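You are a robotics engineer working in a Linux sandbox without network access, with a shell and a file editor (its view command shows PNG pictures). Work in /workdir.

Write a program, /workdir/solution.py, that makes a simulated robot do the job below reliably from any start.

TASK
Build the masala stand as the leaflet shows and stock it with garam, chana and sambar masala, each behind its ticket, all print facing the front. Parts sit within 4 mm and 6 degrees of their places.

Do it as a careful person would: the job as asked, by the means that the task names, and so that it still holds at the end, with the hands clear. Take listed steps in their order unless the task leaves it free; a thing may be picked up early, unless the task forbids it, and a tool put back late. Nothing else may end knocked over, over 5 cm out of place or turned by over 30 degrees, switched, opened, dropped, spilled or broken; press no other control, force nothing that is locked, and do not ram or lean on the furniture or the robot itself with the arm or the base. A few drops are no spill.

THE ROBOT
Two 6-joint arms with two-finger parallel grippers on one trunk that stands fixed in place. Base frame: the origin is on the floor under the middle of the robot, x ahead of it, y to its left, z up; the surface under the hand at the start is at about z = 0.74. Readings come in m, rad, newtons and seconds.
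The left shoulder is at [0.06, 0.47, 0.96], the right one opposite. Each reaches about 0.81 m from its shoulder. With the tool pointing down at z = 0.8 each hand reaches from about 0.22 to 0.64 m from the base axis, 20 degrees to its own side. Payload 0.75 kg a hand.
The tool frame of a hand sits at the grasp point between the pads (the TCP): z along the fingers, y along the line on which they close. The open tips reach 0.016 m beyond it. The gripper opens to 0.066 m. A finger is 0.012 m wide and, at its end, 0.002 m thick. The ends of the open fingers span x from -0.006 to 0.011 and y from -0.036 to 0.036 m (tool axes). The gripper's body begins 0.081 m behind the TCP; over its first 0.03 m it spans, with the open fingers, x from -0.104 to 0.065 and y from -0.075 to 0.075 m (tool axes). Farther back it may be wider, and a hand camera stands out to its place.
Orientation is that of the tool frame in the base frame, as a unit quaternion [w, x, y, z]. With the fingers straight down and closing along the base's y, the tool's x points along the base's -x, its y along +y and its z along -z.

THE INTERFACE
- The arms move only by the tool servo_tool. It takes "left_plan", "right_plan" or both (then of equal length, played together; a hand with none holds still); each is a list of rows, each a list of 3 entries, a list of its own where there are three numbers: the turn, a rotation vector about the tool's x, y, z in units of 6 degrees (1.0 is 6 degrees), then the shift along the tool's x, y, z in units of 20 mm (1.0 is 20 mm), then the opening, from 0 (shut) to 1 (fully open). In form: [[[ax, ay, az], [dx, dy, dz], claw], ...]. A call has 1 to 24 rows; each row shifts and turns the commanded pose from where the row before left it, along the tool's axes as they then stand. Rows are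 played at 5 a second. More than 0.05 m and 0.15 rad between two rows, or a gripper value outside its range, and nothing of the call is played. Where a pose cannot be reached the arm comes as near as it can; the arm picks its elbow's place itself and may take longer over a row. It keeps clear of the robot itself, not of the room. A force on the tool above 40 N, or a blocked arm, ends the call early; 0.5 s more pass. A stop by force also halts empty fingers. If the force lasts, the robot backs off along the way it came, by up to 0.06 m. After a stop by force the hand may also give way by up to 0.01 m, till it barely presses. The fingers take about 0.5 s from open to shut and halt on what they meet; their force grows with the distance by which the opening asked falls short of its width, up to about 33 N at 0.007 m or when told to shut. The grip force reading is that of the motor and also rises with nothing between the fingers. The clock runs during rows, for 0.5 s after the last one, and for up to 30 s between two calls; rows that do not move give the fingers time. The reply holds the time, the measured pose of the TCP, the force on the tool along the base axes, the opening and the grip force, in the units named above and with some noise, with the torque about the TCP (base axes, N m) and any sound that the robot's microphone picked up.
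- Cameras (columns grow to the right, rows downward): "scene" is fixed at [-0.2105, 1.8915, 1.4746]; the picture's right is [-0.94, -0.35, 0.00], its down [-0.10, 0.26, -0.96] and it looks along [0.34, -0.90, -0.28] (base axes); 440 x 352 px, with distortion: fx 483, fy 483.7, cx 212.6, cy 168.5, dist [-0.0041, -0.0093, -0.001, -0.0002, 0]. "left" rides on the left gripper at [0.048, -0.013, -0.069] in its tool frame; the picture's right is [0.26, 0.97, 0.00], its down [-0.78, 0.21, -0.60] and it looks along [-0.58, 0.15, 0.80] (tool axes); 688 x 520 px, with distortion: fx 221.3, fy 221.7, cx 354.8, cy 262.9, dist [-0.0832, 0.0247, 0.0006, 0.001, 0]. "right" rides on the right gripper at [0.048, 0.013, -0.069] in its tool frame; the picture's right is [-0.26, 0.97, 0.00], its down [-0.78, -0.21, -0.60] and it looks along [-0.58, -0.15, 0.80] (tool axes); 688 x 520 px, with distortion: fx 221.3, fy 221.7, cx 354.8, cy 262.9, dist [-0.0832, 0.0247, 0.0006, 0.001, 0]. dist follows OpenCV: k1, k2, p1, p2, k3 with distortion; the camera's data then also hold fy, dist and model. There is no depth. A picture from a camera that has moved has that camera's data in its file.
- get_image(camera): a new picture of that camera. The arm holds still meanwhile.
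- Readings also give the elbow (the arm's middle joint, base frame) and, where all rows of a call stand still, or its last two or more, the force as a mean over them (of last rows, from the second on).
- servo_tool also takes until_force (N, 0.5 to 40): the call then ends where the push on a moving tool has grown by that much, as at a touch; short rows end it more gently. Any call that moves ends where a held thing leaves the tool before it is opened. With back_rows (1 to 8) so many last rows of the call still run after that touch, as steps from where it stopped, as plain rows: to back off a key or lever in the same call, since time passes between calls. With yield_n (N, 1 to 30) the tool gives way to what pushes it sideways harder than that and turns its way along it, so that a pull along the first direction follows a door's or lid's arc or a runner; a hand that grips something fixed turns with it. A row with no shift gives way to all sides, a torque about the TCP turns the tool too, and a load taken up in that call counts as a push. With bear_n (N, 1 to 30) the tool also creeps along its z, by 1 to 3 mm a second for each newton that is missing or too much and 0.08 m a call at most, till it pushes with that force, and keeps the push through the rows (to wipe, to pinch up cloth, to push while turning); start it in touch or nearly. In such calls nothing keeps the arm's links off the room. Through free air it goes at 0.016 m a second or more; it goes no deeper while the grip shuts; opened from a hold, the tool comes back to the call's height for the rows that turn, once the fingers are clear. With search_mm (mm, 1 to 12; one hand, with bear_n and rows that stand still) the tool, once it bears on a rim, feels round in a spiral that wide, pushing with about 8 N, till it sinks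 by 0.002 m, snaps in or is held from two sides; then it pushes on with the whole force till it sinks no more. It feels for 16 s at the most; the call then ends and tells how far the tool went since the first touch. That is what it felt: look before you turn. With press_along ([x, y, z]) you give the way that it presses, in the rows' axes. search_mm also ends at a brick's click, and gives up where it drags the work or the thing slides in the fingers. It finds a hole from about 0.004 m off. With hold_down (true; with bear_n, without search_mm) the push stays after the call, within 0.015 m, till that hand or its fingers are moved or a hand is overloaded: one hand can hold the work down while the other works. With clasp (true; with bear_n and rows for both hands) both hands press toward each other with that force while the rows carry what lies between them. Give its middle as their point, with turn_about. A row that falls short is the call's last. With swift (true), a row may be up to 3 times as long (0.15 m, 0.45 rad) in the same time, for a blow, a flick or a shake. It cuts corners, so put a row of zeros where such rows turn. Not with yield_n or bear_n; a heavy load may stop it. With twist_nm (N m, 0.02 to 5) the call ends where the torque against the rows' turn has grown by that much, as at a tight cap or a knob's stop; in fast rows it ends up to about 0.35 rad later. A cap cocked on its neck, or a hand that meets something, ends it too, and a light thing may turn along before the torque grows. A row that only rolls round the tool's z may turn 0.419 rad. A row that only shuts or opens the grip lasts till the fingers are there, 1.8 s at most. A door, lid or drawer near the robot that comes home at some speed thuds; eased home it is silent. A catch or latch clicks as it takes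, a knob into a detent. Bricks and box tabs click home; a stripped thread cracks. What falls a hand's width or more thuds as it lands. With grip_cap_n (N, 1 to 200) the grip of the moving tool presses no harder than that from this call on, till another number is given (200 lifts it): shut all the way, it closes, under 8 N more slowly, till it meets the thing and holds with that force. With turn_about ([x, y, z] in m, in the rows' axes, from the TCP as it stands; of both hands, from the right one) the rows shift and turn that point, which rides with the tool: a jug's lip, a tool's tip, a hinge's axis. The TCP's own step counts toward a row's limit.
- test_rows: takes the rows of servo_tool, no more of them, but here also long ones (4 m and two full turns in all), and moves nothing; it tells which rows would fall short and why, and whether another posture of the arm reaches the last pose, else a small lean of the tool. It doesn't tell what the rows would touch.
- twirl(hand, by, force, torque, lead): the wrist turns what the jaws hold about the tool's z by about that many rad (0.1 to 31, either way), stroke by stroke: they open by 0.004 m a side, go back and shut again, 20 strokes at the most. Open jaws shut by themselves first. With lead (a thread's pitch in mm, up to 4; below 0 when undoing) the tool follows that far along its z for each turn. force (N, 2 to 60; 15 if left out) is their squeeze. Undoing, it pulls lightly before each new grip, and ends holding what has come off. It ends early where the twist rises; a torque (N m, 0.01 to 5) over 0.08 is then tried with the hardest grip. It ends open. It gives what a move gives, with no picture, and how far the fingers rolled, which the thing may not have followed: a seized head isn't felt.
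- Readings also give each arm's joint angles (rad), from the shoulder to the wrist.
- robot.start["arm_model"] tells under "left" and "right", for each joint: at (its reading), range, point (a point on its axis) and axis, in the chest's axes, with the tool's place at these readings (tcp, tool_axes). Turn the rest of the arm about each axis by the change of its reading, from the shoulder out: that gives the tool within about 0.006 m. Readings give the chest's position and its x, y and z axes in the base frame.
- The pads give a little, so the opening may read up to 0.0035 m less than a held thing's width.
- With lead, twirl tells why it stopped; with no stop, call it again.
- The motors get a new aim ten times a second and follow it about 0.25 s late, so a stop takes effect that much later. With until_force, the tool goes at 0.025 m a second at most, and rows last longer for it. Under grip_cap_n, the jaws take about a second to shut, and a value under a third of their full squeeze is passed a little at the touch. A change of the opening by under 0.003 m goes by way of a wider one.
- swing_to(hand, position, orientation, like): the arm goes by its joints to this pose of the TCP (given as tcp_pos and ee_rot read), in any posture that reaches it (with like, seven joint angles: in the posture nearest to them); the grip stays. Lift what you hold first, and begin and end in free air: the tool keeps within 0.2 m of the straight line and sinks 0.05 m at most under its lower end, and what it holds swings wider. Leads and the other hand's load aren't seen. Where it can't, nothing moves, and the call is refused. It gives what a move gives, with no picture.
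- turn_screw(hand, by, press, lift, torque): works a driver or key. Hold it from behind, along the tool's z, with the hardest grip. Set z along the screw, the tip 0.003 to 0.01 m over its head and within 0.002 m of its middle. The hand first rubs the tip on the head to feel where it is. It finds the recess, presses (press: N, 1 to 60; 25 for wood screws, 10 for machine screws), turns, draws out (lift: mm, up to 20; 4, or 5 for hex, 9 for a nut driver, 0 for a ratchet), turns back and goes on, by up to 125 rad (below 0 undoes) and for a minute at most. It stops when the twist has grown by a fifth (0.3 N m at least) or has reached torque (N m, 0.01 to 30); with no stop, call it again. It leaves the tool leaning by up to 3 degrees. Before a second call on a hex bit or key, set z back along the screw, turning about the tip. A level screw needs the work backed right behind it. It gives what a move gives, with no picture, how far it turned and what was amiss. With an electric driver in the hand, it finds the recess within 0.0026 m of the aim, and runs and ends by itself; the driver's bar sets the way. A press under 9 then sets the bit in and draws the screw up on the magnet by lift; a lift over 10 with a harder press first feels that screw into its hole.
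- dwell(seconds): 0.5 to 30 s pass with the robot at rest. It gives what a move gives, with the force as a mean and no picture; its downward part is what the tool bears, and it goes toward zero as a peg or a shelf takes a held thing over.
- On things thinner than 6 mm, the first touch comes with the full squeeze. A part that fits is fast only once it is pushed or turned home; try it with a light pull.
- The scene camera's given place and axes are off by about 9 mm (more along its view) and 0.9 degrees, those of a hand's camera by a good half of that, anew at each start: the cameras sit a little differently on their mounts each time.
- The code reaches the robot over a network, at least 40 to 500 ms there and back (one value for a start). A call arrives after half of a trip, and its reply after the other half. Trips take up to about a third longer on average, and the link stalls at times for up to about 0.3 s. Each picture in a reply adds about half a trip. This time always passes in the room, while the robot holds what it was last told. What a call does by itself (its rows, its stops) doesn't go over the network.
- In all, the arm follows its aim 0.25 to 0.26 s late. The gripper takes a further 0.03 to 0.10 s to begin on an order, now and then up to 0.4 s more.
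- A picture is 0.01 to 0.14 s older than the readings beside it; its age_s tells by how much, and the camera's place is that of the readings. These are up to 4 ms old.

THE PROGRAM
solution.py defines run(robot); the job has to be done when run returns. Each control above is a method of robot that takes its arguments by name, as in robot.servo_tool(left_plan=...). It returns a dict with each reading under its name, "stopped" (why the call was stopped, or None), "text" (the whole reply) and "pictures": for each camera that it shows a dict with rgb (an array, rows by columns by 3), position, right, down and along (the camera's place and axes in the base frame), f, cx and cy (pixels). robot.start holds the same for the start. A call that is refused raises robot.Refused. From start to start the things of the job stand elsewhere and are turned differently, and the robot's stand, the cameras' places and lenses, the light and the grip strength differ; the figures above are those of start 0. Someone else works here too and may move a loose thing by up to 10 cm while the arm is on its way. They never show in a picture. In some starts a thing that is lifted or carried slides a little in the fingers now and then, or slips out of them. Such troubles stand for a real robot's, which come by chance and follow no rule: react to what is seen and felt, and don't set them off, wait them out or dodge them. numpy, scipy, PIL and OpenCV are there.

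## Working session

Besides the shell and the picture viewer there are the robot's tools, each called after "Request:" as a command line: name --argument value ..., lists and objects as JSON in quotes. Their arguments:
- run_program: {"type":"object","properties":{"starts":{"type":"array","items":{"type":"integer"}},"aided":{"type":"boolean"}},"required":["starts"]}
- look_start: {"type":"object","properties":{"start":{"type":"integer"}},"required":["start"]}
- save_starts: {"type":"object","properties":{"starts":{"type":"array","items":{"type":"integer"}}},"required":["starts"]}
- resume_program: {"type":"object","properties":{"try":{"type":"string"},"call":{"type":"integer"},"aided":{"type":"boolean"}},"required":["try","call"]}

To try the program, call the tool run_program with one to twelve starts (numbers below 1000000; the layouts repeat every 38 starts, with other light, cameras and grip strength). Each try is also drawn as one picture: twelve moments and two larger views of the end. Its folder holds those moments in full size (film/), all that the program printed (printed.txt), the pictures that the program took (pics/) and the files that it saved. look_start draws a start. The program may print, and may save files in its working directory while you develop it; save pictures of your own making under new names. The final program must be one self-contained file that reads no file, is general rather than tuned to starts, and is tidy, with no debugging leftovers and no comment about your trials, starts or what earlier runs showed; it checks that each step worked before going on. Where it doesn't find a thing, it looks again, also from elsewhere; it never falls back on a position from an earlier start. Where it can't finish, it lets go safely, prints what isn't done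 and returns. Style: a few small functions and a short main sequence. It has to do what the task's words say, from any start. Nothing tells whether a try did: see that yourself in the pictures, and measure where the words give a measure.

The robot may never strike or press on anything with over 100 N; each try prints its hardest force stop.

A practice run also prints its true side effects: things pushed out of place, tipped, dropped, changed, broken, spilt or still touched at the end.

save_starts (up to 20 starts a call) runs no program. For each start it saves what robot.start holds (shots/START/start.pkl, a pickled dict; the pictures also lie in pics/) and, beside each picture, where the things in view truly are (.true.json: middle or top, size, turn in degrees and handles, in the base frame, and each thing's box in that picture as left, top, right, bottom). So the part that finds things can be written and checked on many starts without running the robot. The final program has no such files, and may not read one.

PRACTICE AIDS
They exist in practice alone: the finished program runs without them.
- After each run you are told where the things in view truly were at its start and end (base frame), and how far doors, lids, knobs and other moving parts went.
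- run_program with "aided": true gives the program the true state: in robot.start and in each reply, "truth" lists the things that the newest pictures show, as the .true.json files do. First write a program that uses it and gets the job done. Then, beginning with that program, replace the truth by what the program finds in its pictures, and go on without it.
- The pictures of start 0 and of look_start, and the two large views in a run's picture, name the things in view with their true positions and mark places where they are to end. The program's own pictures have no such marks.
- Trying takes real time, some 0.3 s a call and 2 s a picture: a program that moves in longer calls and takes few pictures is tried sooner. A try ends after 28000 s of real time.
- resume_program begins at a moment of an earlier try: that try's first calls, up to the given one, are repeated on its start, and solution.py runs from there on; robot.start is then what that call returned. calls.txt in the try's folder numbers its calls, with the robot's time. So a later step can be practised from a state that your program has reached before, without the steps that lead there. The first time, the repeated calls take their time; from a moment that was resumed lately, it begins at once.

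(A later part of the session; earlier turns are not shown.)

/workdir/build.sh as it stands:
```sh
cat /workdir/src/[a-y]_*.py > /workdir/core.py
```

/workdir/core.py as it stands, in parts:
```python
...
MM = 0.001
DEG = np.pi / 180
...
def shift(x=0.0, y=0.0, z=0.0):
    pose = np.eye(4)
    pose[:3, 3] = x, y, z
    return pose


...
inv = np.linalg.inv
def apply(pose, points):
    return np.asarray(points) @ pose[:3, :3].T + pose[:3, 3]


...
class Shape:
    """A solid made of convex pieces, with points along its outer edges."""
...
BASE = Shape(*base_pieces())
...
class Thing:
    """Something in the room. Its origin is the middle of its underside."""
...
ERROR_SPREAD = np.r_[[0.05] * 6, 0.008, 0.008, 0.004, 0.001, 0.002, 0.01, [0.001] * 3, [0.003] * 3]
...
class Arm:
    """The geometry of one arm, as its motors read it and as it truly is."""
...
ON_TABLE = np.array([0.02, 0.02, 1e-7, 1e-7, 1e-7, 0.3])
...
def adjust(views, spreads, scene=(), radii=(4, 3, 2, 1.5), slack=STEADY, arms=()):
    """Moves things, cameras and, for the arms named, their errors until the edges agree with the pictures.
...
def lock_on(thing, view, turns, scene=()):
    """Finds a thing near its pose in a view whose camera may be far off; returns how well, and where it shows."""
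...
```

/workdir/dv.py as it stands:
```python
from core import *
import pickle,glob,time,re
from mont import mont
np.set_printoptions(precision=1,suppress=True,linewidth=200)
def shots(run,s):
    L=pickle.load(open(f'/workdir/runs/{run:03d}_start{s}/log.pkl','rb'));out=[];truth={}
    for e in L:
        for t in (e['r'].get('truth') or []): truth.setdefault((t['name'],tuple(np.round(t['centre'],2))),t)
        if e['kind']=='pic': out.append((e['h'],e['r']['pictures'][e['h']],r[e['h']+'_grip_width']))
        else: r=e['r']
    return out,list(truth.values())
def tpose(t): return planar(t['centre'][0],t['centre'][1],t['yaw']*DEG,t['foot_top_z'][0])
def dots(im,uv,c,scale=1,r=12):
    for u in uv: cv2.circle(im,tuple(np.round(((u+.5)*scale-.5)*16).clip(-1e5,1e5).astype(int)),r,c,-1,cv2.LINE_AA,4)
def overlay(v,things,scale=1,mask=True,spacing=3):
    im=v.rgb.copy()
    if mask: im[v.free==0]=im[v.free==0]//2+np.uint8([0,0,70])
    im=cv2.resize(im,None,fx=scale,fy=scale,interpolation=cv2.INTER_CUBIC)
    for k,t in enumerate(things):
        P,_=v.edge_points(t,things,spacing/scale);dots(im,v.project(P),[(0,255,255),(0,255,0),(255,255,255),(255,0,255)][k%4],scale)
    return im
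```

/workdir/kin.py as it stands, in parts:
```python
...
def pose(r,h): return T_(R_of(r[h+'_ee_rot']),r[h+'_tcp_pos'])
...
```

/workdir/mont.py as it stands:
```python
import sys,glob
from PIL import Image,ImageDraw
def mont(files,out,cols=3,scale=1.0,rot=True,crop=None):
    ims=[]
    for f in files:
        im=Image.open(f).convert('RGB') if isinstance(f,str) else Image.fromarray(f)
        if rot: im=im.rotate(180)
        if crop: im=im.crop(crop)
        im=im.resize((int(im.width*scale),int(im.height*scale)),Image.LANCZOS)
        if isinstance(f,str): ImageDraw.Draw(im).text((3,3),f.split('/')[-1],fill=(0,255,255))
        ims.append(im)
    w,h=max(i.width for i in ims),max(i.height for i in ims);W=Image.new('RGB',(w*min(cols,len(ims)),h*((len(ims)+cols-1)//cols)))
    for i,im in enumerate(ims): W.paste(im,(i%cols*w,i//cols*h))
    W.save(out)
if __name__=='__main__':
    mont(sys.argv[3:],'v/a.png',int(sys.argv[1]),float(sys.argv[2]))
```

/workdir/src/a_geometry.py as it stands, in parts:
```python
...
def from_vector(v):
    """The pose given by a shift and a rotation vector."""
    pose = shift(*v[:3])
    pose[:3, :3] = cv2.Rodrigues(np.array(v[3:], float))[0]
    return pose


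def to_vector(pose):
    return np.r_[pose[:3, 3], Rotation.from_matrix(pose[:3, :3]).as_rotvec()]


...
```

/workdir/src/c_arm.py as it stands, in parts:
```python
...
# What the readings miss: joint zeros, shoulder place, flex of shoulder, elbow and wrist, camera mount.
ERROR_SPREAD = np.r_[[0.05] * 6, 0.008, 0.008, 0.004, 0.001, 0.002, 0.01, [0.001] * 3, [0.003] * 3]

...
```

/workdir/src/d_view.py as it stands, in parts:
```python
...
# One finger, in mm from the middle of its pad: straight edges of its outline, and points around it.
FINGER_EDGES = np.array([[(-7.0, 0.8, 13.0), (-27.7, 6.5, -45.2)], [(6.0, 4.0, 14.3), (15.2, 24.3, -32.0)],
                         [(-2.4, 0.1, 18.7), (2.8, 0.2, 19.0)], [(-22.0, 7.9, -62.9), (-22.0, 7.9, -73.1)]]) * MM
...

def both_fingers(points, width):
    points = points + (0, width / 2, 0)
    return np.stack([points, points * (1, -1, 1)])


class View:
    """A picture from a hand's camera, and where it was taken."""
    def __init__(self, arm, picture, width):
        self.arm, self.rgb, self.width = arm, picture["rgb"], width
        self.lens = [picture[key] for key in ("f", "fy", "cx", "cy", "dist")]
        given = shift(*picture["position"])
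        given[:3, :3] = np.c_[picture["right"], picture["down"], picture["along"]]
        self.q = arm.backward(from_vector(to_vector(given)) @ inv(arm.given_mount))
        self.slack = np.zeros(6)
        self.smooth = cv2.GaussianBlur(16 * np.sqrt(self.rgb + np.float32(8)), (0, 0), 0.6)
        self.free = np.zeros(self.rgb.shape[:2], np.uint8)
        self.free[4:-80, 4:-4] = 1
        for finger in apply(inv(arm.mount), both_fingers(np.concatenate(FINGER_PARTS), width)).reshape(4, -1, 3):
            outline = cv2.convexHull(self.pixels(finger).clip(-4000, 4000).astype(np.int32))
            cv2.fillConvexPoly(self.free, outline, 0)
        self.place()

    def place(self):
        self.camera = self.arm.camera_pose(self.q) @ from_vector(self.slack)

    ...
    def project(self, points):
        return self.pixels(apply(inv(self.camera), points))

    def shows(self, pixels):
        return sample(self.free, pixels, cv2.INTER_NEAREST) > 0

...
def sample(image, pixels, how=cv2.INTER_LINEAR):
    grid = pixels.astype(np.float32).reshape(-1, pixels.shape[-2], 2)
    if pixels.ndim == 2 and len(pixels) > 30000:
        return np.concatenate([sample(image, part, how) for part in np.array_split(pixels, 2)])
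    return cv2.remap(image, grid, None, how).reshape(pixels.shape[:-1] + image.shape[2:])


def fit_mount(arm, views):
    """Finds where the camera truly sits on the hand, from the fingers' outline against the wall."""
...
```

```bash
cd /workdir; cat > t4.py <<'E'
from dv import *
import sys,core
M=pickle.load(open('mounts.pkl','rb'));E=[]
core.ERROR_SPREAD[12:15]=.006;core.ERROR_SPREAD[15:]=.006
for s in (0,1,3,7,11,20):
  S,truth=shots(9,s);ims=[]
  base=Thing('base',BASE,tpose([t for t in truth if 'base' in t['name']][0]));T0=base.pose.copy();arms=[];good=[]
  for h,side in (('left',1),('right',-1)):
    a=Arm(h,side);arms.append(a);a.mount=M[s,h];V=[View(a,p,w) for hh,p,w in S if hh==h][2:];o=[]
    for v in V:
        sh,P=lock_on(base,v,[d*DEG for d in (-8,-4,0,4,8)])
        if sh>.75:
            v.slack=to_vector(inv(v.camera)@base.pose@inv(P)@v.camera);v.place();good.append(v)
  r=adjust(good,{base:ON_TABLE},arms=arms,radii=(3,3,2,2,1.5,1.5))
  for a in arms:
    d=a.mount@from_vector(a.errors[12:]);E.append(np.r_[a.errors[:12],d[:3,3]-a.mount[:3,3],a.errors[15:],d[:3,3]-a.given_mount[:3,3]]*1e3);print(s,a.name[0],sum(v.arm is a for v in good),E[-1])
print(np.mean(E,0),np.std(E,0),sep='\n')
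E
python3 t4.py
```

```text
0 l 3 [  3.6   9.1 -11.5 -30.2 -43.5   1.4  -0.9   1.    0.2  -0.   -0.1  -0.    2.2   1.4  -4.6   2.6  -1.   -0.8  -3.9  -1.5  -9.5]
0 r 6 [ -5.3   1.   -8.3  -2.7 -25.6 -79.6  -0.4  -0.4  -1.1   0.4   0.3   0.6   2.9   0.3  -3.6  -0.5   0.7  -0.9  -0.4  -4.1  -0.8]
1 l 6 [  4.7   2.3  -1.4  15.8  28.4 -16.6   0.8  -2.4   0.5   0.2  -0.1  -1.8   2.8   0.6  -3.3   0.3  -0.9  -1.    7.4  -5.8  -1.4]
1 r 4 [ 13.2   4.2   1.1 -22.7 -27.1 -96.2  -0.8   1.9   0.3  -0.2   0.3  -0.6   2.4   0.3  -4.9   0.7   1.2  -0.8  -2.   -8.1   0.4]
3 l 3 [ 17.3   2.1  -9.9 -81.3 -20.   20.1  -0.4   1.4  -0.2  -0.    0.    0.2   2.1   0.5  -3.9   1.   -0.6  -0.2  -0.2  -5.6  -3.1]
3 r 6 [ -6.8  -2.    4.2 -10.6  11.6 -51.8   0.1  -0.5  -0.4   0.3  -0.5  -2.1   2.7  -0.1  -3.7   0.4   0.7  -0.3  -9.3  -4.1  11.5]
7 l 2 [-16.8 -13.2  20.1  66.4  30.1  50.    2.4  -2.    0.8  -0.2   0.2   0.1   2.5  -2.6  -1.8   2.8  -0.1   0.9  -4.9   0.3  -2.9]
7 r 5 [ 51.8   8.7  -9.8 -72.1 -41.8 -59.   -1.6   0.2  -1.1  -0.    0.2   0.5   2.9  -0.   -4.5  -2.3   1.4  -0.    2.4  -8.4   2.3]
11 l 5 [ -9.4   5.9 -13.6  19.6 -14.5 -56.6  -0.4  -2.   -0.3   0.3   0.4  -0.4   3.2   0.3  -3.2   0.9  -0.8  -1.7  -1.4   3.7   0.6]
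11 r 4 [  8.2  18.  -22.5 -57.9  41.    4.2   0.1   2.5  -1.   -0.4  -0.2  -1.6   3.2  -0.2  -2.4  -1.3  -0.3  -0.1   2.4   4.5 -12.2]
20 l 2 [  0.5  -1.6  -5.5 -10.5 -15.7 -16.1  -0.9   1.2  -0.1   0.1   0.    0.2   1.4  -0.1  -1.2  -0.4  -0.5  -0.7   1.8  -0.5   3.2]
20 r 7 [-11.3   1.9   4.8  13.1  -0.2  55.9   0.5  -0.4   1.8   0.   -0.5  -3.4   3.3   0.2  -4.2  -2.2  -0.8   0.4   1.4  -3.    2.4]
[  4.1   3.   -4.4 -14.4  -6.4 -20.4  -0.1   0.   -0.1   0.    0.   -0.7   2.6   0.1  -3.5   0.2  -0.1  -0.4  -0.6  -2.7  -0.8]
[17.4  7.2 10.6 40.4 27.3 47.   1.   1.5  0.8  0.2  0.3  1.2  0.5  0.9  1.1  1.6  0.8  0.7  4.1  4.   5.8]
```

```bash
cd /workdir; python3 - <<'E'
p='src/d_view.py';s=open(p).read()
a=s.index('FINGER_EDGES =');b=s.index('def both_fingers')
s=s[:a]+'''FINGER_EDGES = np.array([[(-4.2, 0.8, 9.2), (-24.9, 6.5, -49.0)], [(8.8, 4.0, 10.5), (18.0, 24.3, -35.8)],
                         [(0.4, 0.1, 14.9), (5.6, 0.2, 15.2)], [(-19.2, 7.9, -66.7), (-19.2, 7.9, -76.9)]]) * MM
FINGER_PARTS = np.array([
    [(-2, -1, 17), (7, -1, 17), (10, 5, 12), (-26, 5, -49), (-21, 7, -79), (20, 26, -34), (31, 6, -52), (18, 7, -79)],
    [(31, 6, -52), (31, 21, -51), (25, 32, -44), (17, 33, -34), (21, 6, -29), (18, 31, -79), (18, 7, -79), (-21, 7, -79)]]) * MM


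'''+s[b:]
s=s.replace("both_fingers(np.concatenate(FINGER_PARTS), width))","both_fingers(FINGER_PARTS, width))")
open(p,'w').write(s)
p='src/c_arm.py';s=open(p).read()
s=s.replace("0.008, 0.008, 0.004, 0.001, 0.002, 0.01, [0.001] * 3, [0.003] * 3","0.004, 0.004, 0.002, 0.0005, 0.001, 0.003, [0.001] * 3, [0.002] * 3")
open(p,'w').write(s)
E
cat >> dv.py <<'E'
def calibrated(run,s,verbose=False):
  S,truth=shots(run,s)
  base=Thing('base',BASE,tpose([t for t in truth if 'base' in t['name']][0]));T0=base.pose.copy();arms=[];good=[];allv=[];walls=[]
  for h,side in (('left',1),('right',-1)):
    a=Arm(h,side);arms.append(a);W=[View(a,p,w) for hh,p,w in [x for x in S if x[0]==h][:2]];a.mount,g=fit_mount(a,W);walls.append(W)
    V=[View(a,p,w) for hh,p,w in S if hh==h][2:];allv+=V
    for v in V:
        sh,P=lock_on(base,v,[d*DEG for d in (-8,-4,0,4,8)])
        if sh>.75:
            v.slack=to_vector(inv(v.camera)@base.pose@inv(P)@v.camera);v.place();good.append(v)
  r=adjust(good,{base:np.array([1e-4,1e-4,1e-7,1e-7,1e-7,.005])},arms=arms,radii=(3,3,2,2,1.5,1.5))
  for v in allv: v.place();v.__dict__.pop('edge_distance',None)
  return arms,allv,base,truth,walls
E
cat > t5.py <<'E'
from dv import *
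import sys
for s in (0,1,3,7,11,20):
    r=calibrated(9,s);pickle.dump(r,open(f'/tmp/cal9_{s}.pkl','wb'))
    for a in r[0]: print(s,a.errors*1e3)
E
sh build.sh; python3 t5.py; cat > t6.py <<'E'
from dv import *
ims=[]
for s in (1,3,20):
    arms,V,base,truth,walls=pickle.load(open(f'/tmp/cal9_{s}.pkl','rb'))
    for z in (.75,.85):
        g=np.stack(np.meshgrid(np.arange(1,.1,-.0015),np.arange(.8,-.9,-.0015),[z],indexing='ij'),-1)[:,:,0];st=[]
        for v in V:
            uv=v.project(g);im=sample(v.rgb,uv).astype(np.float32);d=g-v.camera[:3,3];im[~v.shows(uv)|(np.hypot(d[...,0],d[...,1])>-2*d[...,2])]=np.nan;st.append(im)
        ims.append(np.nan_to_num(np.nanmedian(st,0)).astype(np.uint8))
mont(ims,'v/a.png',2,.85,rot=False)
E
python3 t6.py 2>/dev/null
```

```text
0 [  6.6  -7.7   8.8 -33.  -48.9   3.3  -6.9   1.3  -0.5   0.1   0.1   0.4   0.5  -0.   -0.1   0.6  -0.   -0.1]
0 [ -1.6   2.2  -7.1  -2.8 -26.  -79.7  -7.3   1.1  -1.    0.3   0.1   0.2   0.3  -0.2  -0.1  -0.7  -0.1  -0.3]
1 [ -3.    3.4  -1.3  15.6  27.9 -16.1   4.2  -1.2  -0.   -0.   -0.1  -0.6   0.4   0.    0.2   0.2  -0.5  -0.5]
1 [  6.3   1.5   2.4 -22.4 -26.9 -96.4  -4.5   2.7   0.4  -0.    0.1   0.2   0.3   0.3  -0.2   0.3   0.2  -0.1]
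3 [ 24.1 -10.6  10.8 -83.  -28.4  22.1  -2.6   2.2   0.1   0.1   0.1   0.3   0.1   0.3  -0.1  -0.3  -0.4  -0.3]
3 [ -1.4   0.3   2.1 -10.5  11.6 -52.4   0.2   2.5  -0.2   0.1  -0.2  -0.7  -0.1  -0.    0.2   0.2   0.4   0.2]
7 [-19.9  12.1 -12.4  64.3  35.5  76.5   4.1  -3.4   0.6  -0.1  -0.   -0.   -0.1   0.3   0.2   0.4  -0.4  -0.1]
7 [ 25.4   3.9  -3.2 -71.3 -45.3 -58.7  -9.9   2.4  -0.6   0.1   0.1   0.4   0.2   0.2  -0.3  -1.6   0.4   0.2]
11 [ -6.5   4.3  -7.3  18.7 -17.9 -57.7  -3.2  -0.8  -0.2   0.3   0.1  -0.1   0.2  -0.3  -0.1   0.4  -0.6  -0.6]
11 [ 12.1  15.5 -17.1 -58.2  36.    5.4   0.1   3.5  -0.9  -0.2  -0.2  -1.   -0.1  -0.3   0.3  -0.6  -0.4  -0.3]
20 [  4.9  -8.8  11.9 -11.6 -25.9 -18.9  -3.1  -0.5  -0.2  -0.    0.   -0.   -0.1  -0.2  -0.2  -0.1   0.2   0.1]
20 [-3.4 -0.1  3.9 12.7  0.4 56.9 -0.1 -1.2  1.   0.  -0.2 -0.9  0.1 -0.1 -0.3 -1.1 -0.1 -0. ]
```

View /workdir/v/a.png

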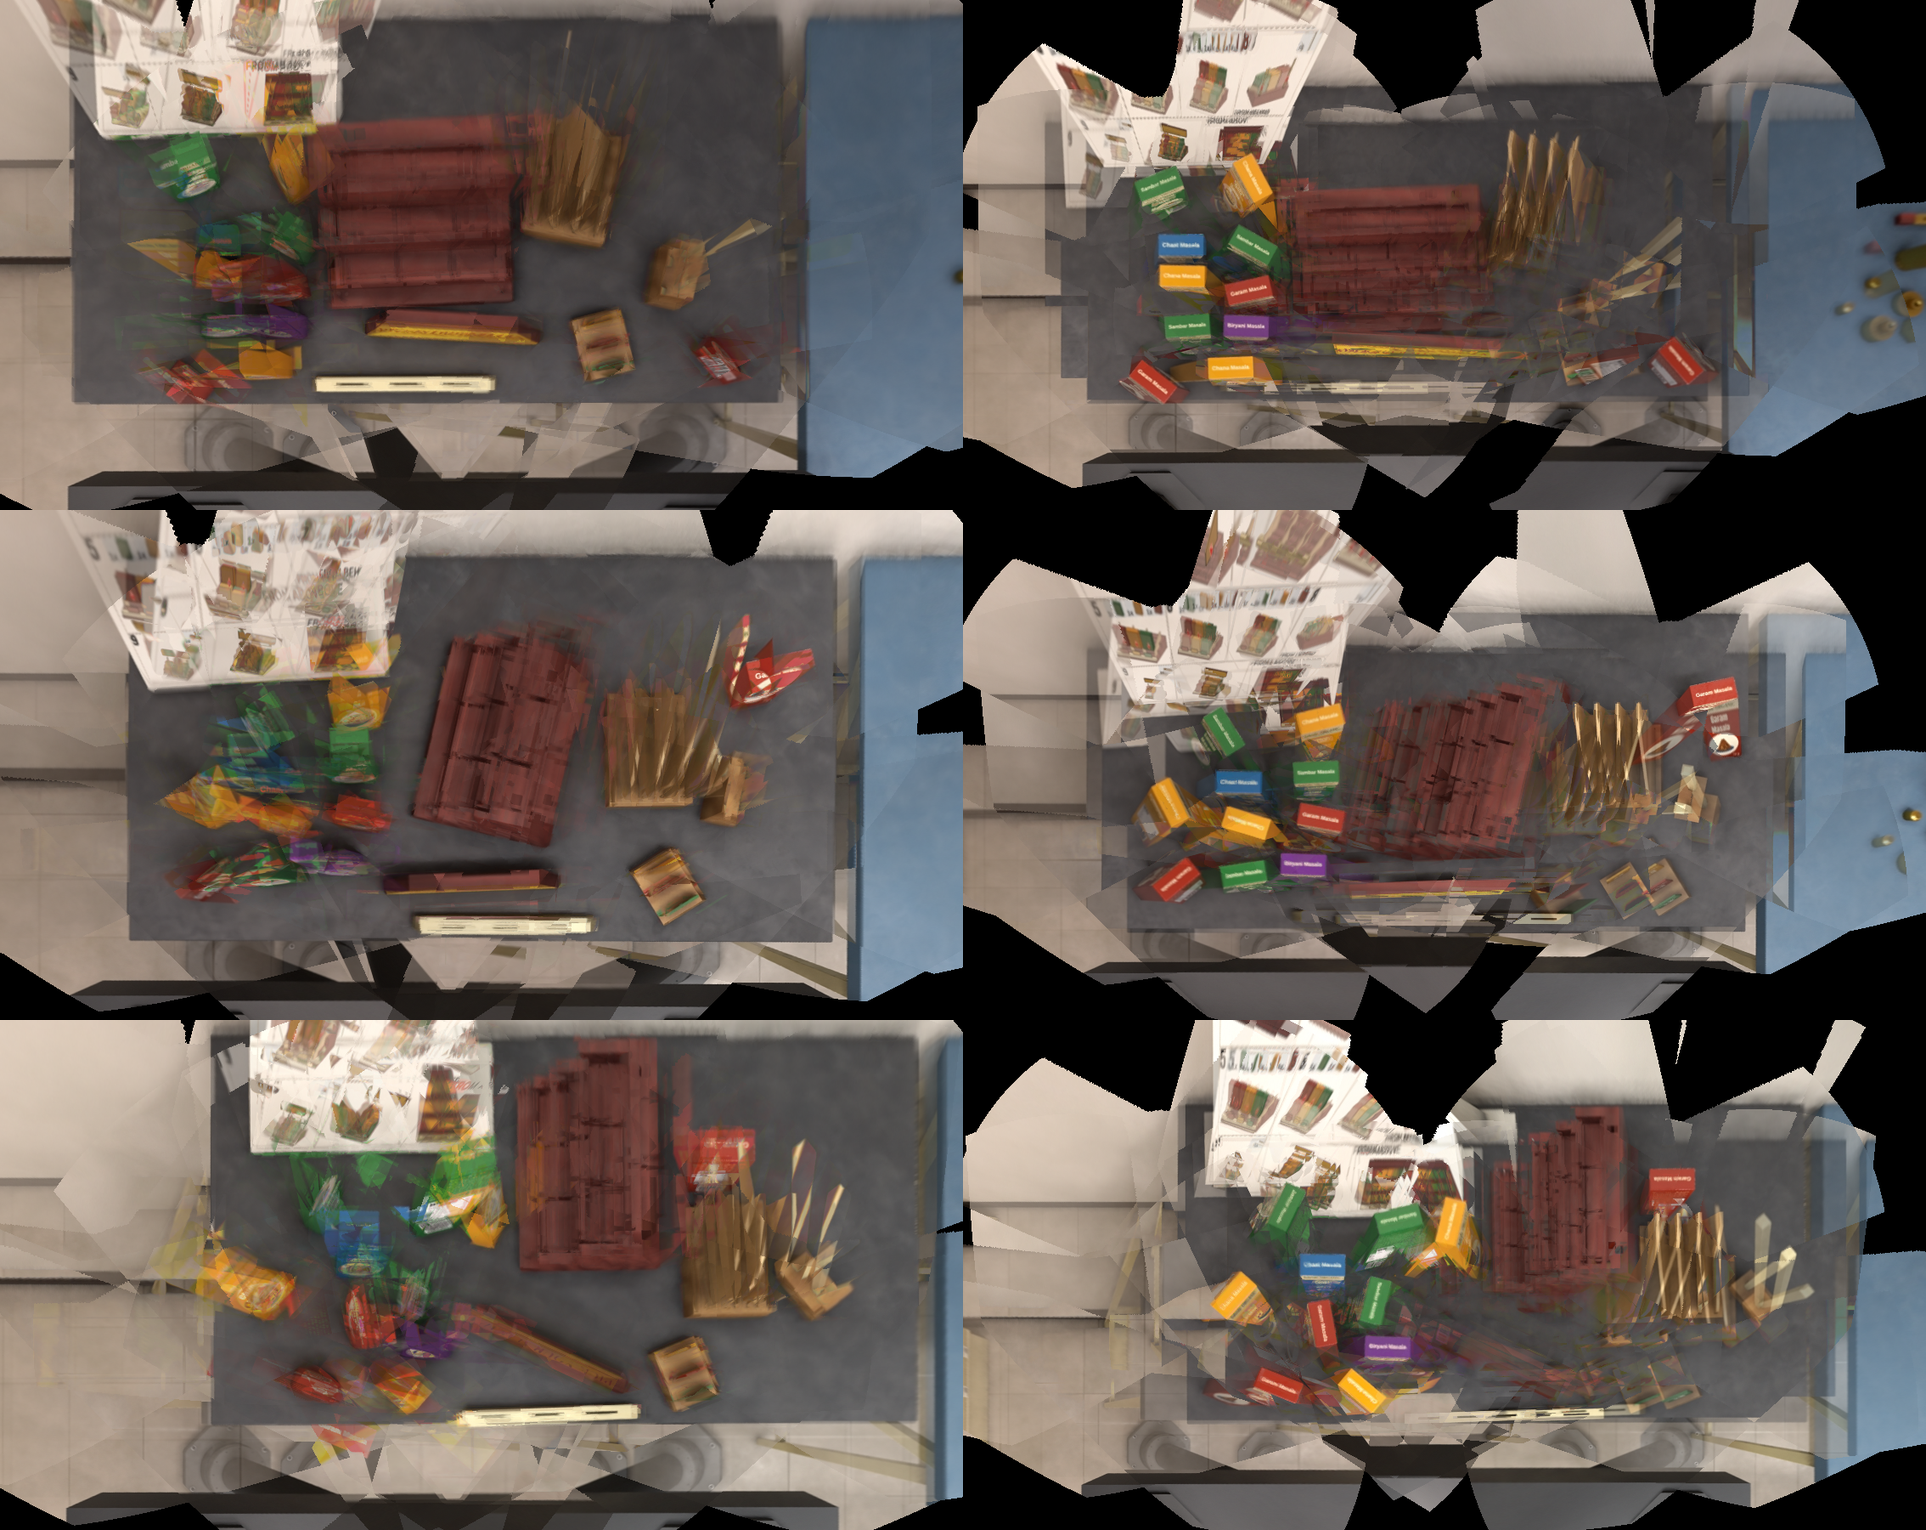

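```bash
cd /workdir
cat > t7.py <<'E'
from dv import *
def rect(v,T,xs,ys,step):
    g=np.stack(np.meshgrid(np.arange(*xs,step),np.arange(*ys,-step),[0],indexing='xy'),-1)[:,:,0]*MM
    im=sample(v.rgb,v.project(apply(T,g)))
    return im
def ticks(im,xs,ys,step,d=10):
    im=im.copy()
    for x in range(int(np.ceil(xs[0]/d))*d,xs[1],d):
        for y in range(int(np.ceil(ys[1]/d))*d,ys[0],d): cv2.circle(im,(int(round((x-xs[0])/step)),int(round((ys[0]-y)/step))),2 if x%50==0 and y%50==0 else 1,(255,0,0) if x==0 or y==0 else (0,255,255),-1)
    return im
if __name__=='__main__':
  ims=[]
  arms,V,base,truth,walls=pickle.load(open(f'/tmp/cal9_3.pkl','rb'))
  T=[tpose(t) for t in truth if 'divider' in t['name']]
  side=np.array([[0,0,1,0],[1,0,0,0],[0,1,0,0],[0,0,0,1.]])
  ims.append(ticks(rect(V[11],T[0]@shift(-.003)@side,(-110,110),(130,-20),.3),(-110,110),(130,-20),.3))
  ims.append(ticks(rect(V[12],T[0]@shift(-.003)@side,(-110,110),(130,-20),.3),(-110,110),(130,-20),.3))
  ims.append(ticks(rect(V[1],T[0]@shift(-.003)@side,(-110,110),(130,-20),.3),(-110,110),(130,-20),.3))
  ims+=[V[k].rgb[::-1,::-1] for k in (13,15,17)]
  mont(ims,'v/a.png',3,.9,rot=False)
E
python3 t7.py; python3 mont.py 3 0.9 runs/008_start15/pics/024_left.png runs/008_start15/pics/02[0-9]_right.png; ls runs/008_start15/pics/*.png | wc -l; cp v/a.png v/b.png; python3 t7.py
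```

```text
46
```

View /workdir/v/a.png

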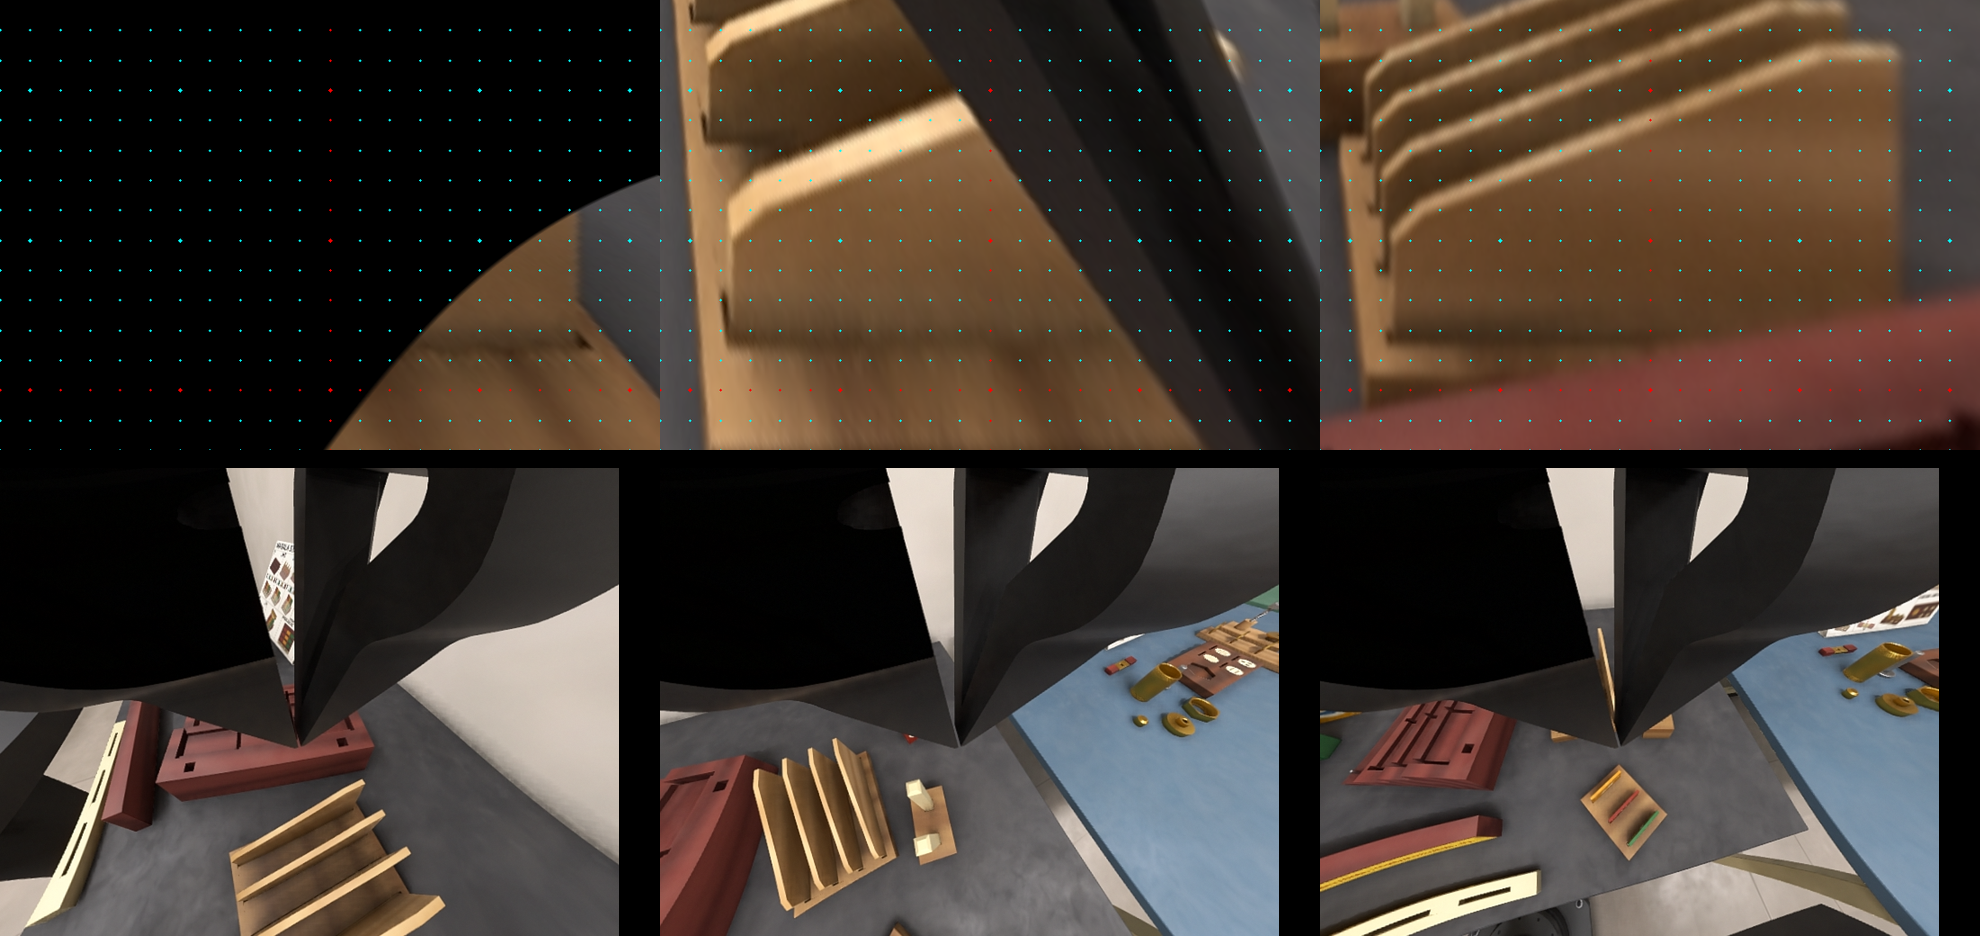

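View /workdir/v/b.png

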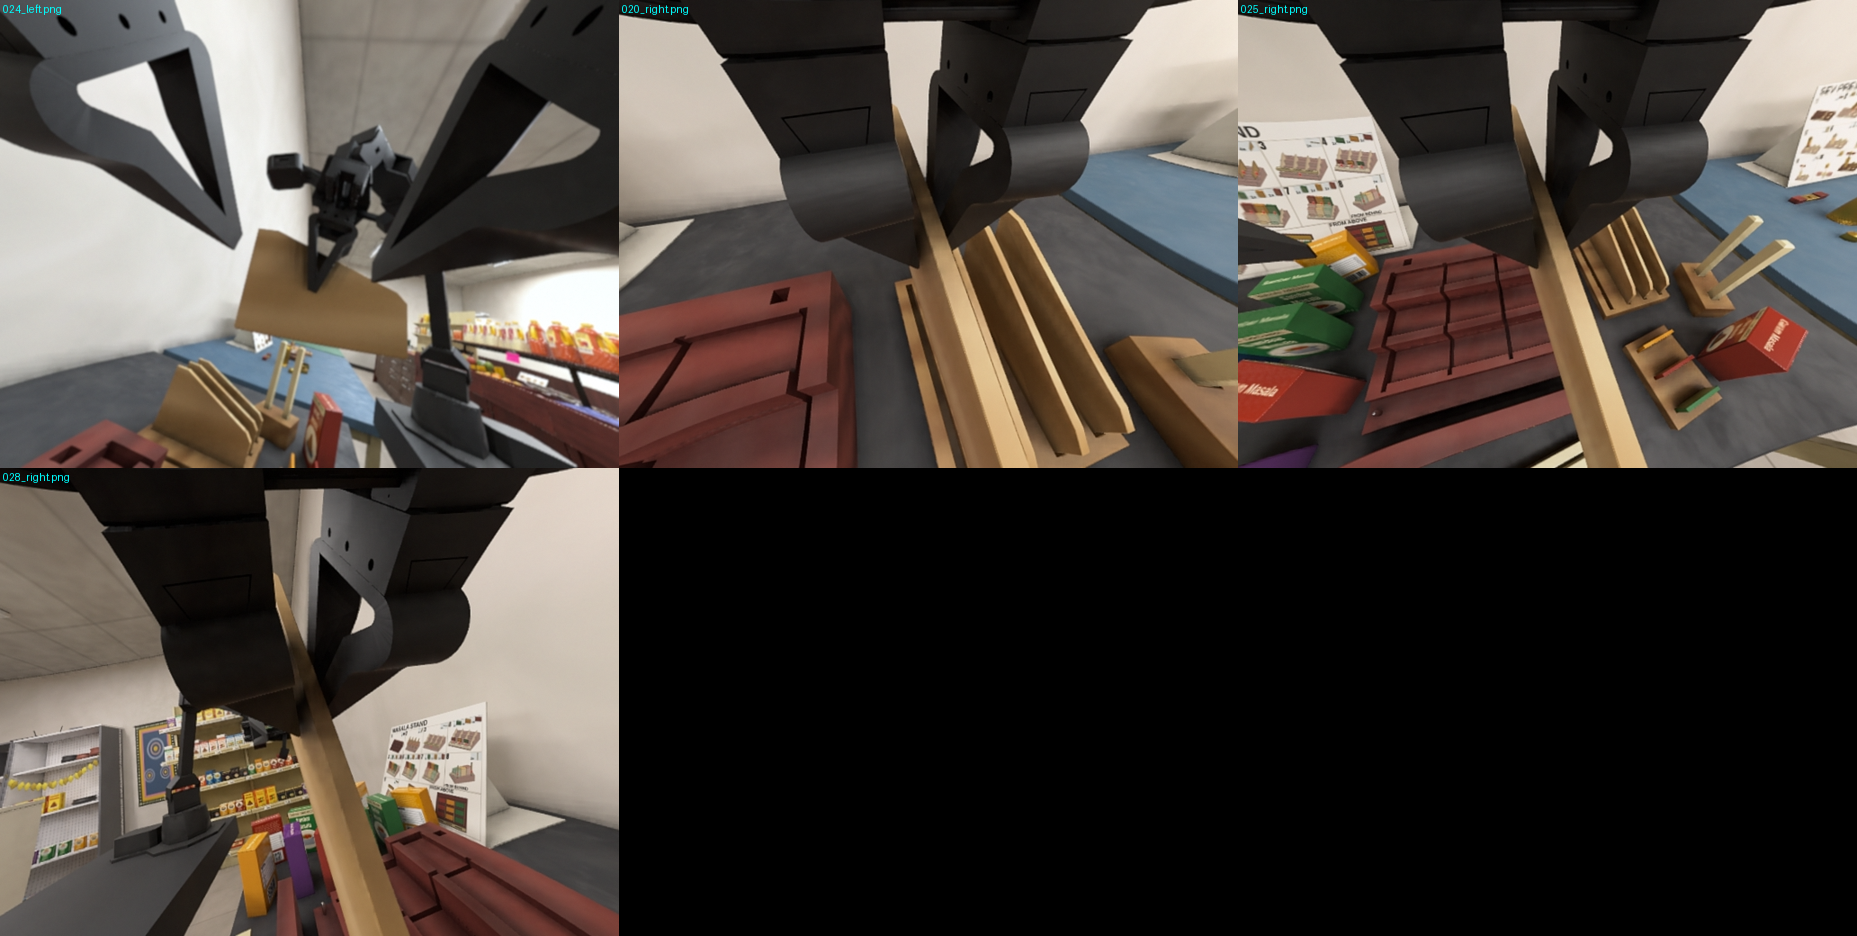

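```bash
cd /workdir; cat > t8.py <<'E'
from t7 import *
def prism(outline,half): return np.array([(x,y,z) for x in (-half,half) for y,z in outline],float)*MM
DIV=Shape(prism([(-85,0),(85,0),(85,112),(59,112),(-75,60),(-85,50)],3))
def mean_pose(T): P=T[0].copy();P[:2,3]=np.mean([t[:2,3] for t in T],0);P[2,3]=TABLE;return P
def refine(s):
  arms,V,base,truth,walls=pickle.load(open(f'/tmp/cal9_{s}.pkl','rb'))
  SH={'divider':DIV,'post':POST,'sign':SIGN,'rail':RAIL,'price':TICKET,'box':BOX}
  th=[Thing(k,SH[k],tpose(t)) for t in truth for k in SH if k in t['name']]
  T0=[t.pose.copy() for t in th]
  r=adjust(V,{t:np.array([.002,.002,1e-7,1e-7,1e-7,.02]) for t in th+[base]},arms=arms,radii=(4,3,3,2,2,1.5,1.5))
  print(s,[(t.name[:3],round(float(r[t][0]),2),*[round(float(x),1) for x in (t.pose-P)[:2,3]*1e3]) for t,P in zip(th,T0)])
  return arms,V,base,th
def mosaic(V,T,xs,ys,step,n=3):
    c=T[:3,3];o=[]
    for v in V:
        d=c-v.camera[:3,3]
        if v.shows(v.project(apply(T,[[xs[0]*MM*.7,0,0],[xs[1]*MM*.7,0,0],[0,ys[0]*MM*.7,0],[0,ys[1]*MM*.7,0]]))).all(): o.append((np.linalg.norm(d)**2/-d[2],v))
    return [ticks(rect(v,T,xs,ys,step),xs,ys,step) for _,v in sorted(o,key=lambda a:a[0])[:n]]
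if __name__=='__main__':
  ims=[]
  for s in (0,1,3,7,11,20):
    r=refine(s);pickle.dump(r,open(f'/tmp/ref9_{s}.pkl','wb'))
  arms,V,base,th=pickle.load(open(f'/tmp/ref9_3.pkl','rb'))
  for k,z,ext in (('divider',.022,110),('post',.04,80),('price',.02,80)):
    T=mean_pose([t.pose for t in th if t.name==k])@shift(z=z);ims+=mosaic(V,T,(-ext,ext),(ext,-ext),ext/225,4)
  mont(ims,'v/a.png',4,1,rot=False)
E
python3 t8.py
```

```text
0 [('div', 0.76, 0.0, -0.0), ('div', 0.89, 0.6, 0.1), ('div', 0.89, -0.0, 0.2), ('div', 0.82, 0.2, 0.3), ('pos', 0.74, 0.3, 0.1), ('pos', 0.7, -0.3, -0.2), ('sig', 0.92, -0.1, -0.2), ('rai', 0.95, 0.2, -0.5), ('pri', 0.75, -0.2, -0.5), ('pri', 0.73, 0.9, -0.2), ('pri', 0.82, 0.0, -0.4), ('box', 0.75, -0.2, -0.0), ('box', 0.82, -0.3, 0.4), ('box', 0.81, 0.2, 0.4), ('box', 0.8, 0.5, 0.2), ('box', 0.85, 1.4, 0.3), ('box', 0.82, 1.0, -0.5), ('box', 0.88, -0.3, 0.3)]
1 [('div', 0.77, -0.3, -0.0), ('div', 0.82, 0.1, -0.3), ('div', 0.78, 0.3, 0.4), ('div', 0.77, -0.3, 0.1), ('pos', 0.8, 0.3, -0.1), ('pos', 0.78, 0.9, -0.2), ('sig', 0.91, 0.3, -0.1), ('rai', 0.87, 0.3, -0.2), ('pri', 0.68, 0.1, 0.3), ('pri', 0.69, 0.0, 0.0), ('pri', 0.6, 0.3, -0.2), ('box', 0.81, -0.6, 0.0), ('box', 0.81, -1.1, 0.2), ('box', 0.72, -0.0, 0.2), ('box', 0.74, 0.3, 0.0)]
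3 [('div', 0.79, 0.0, -0.0), ('div', 0.81, -0.2, -0.0), ('div', 0.85, 0.3, 0.0), ('div', 0.74, -0.1, 0.1), ('pos', 0.78, -0.4, -0.6), ('pos', 0.76, -0.4, 0.1), ('sig', 0.93, -0.2, 0.2), ('rai', 0.89, 0.1, -0.0), ('pri', 0.59, 0.3, -0.3), ('pri', 0.78, -0.2, 0.1), ('pri', 0.69, 0.2, -0.2), ('box', 0.83, 0.4, 0.3), ('box', 0.86, -0.4, -0.3), ('box', 0.74, 0.1, -0.1), ('box', 0.78, -0.3, 0.0), ('box', 0.87, 0.3, -0.5), ('box', 0.8, 0.6, -0.1), ('box', 0.87, 0.6, 0.1)]
7 [('div', 0.85, 0.3, -0.2), ('div', 0.84, 0.4, -0.1), ('div', 0.78, 0.3, -0.0), ('div', 0.78, 0.5, 0.1), ('pos', 0.69, 0.4, -0.3), ('pos', 0.66, 0.3, 0.4), ('sig', 0.86, 0.0, -0.5), ('rai', 0.76, -0.3, -0.4), ('pri', 0.78, 0.3, 0.3), ('pri', 0.68, 0.3, -0.3), ('pri', 0.74, 0.3, 0.3), ('box', 0.69, -0.6, 0.3), ('box', 0.87, -0.1, -0.2), ('box', 0.77, -0.7, 1.0), ('box', 0.8, -0.5, 0.6)]
11 [('div', 0.86, -0.5, -0.4), ('div', 0.8, 0.1, -0.4), ('div', 0.81, -0.5, -0.3), ('div', 0.79, -0.2, -0.2), ('pos', 0.77, 0.3, -0.1), ('pos', 0.75, 0.0, -0.0), ('sig', 0.87, 0.3, 0.4), ('rai', 0.83, 0.3, 0.1), ('pri', 0.73, 0.2, -0.3), ('pri', 0.71, -0.2, 0.1), ('pri', 0.71, 0.4, 0.4), ('box', 0.79, -0.2, 0.8), ('box', 0.79, -0.1, 0.6), ('box', 0.86, -0.2, -0.6), ('box', 0.76, 0.3, -0.3)]
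20 [('div', 0.77, 0.5, -0.0), ('div', 0.79, 0.4, -0.0), ('div', 0.79, 0.2, 0.0), ('div', 0.78, 0.0, -0.0), ('pos', 0.76, -0.5, 0.3), ('pos', 0.78, -0.5, -0.6), ('sig', 0.92, 0.5, 0.3), ('rai', 0.88, -0.0, -0.2), ('pri', 0.61, -0.0, -0.1), ('pri', 0.76, -0.1, 0.1), ('pri', 0.71, -0.2, -0.3), ('box', 0.88, -0.1, -0.1), ('box', 0.7, 0.0, 0.6), ('box', 0.78, -0.2, -0.3), ('box', 0.85, -0.1, -0.2), ('box', 0.83, 0.3, 1.3)]
```

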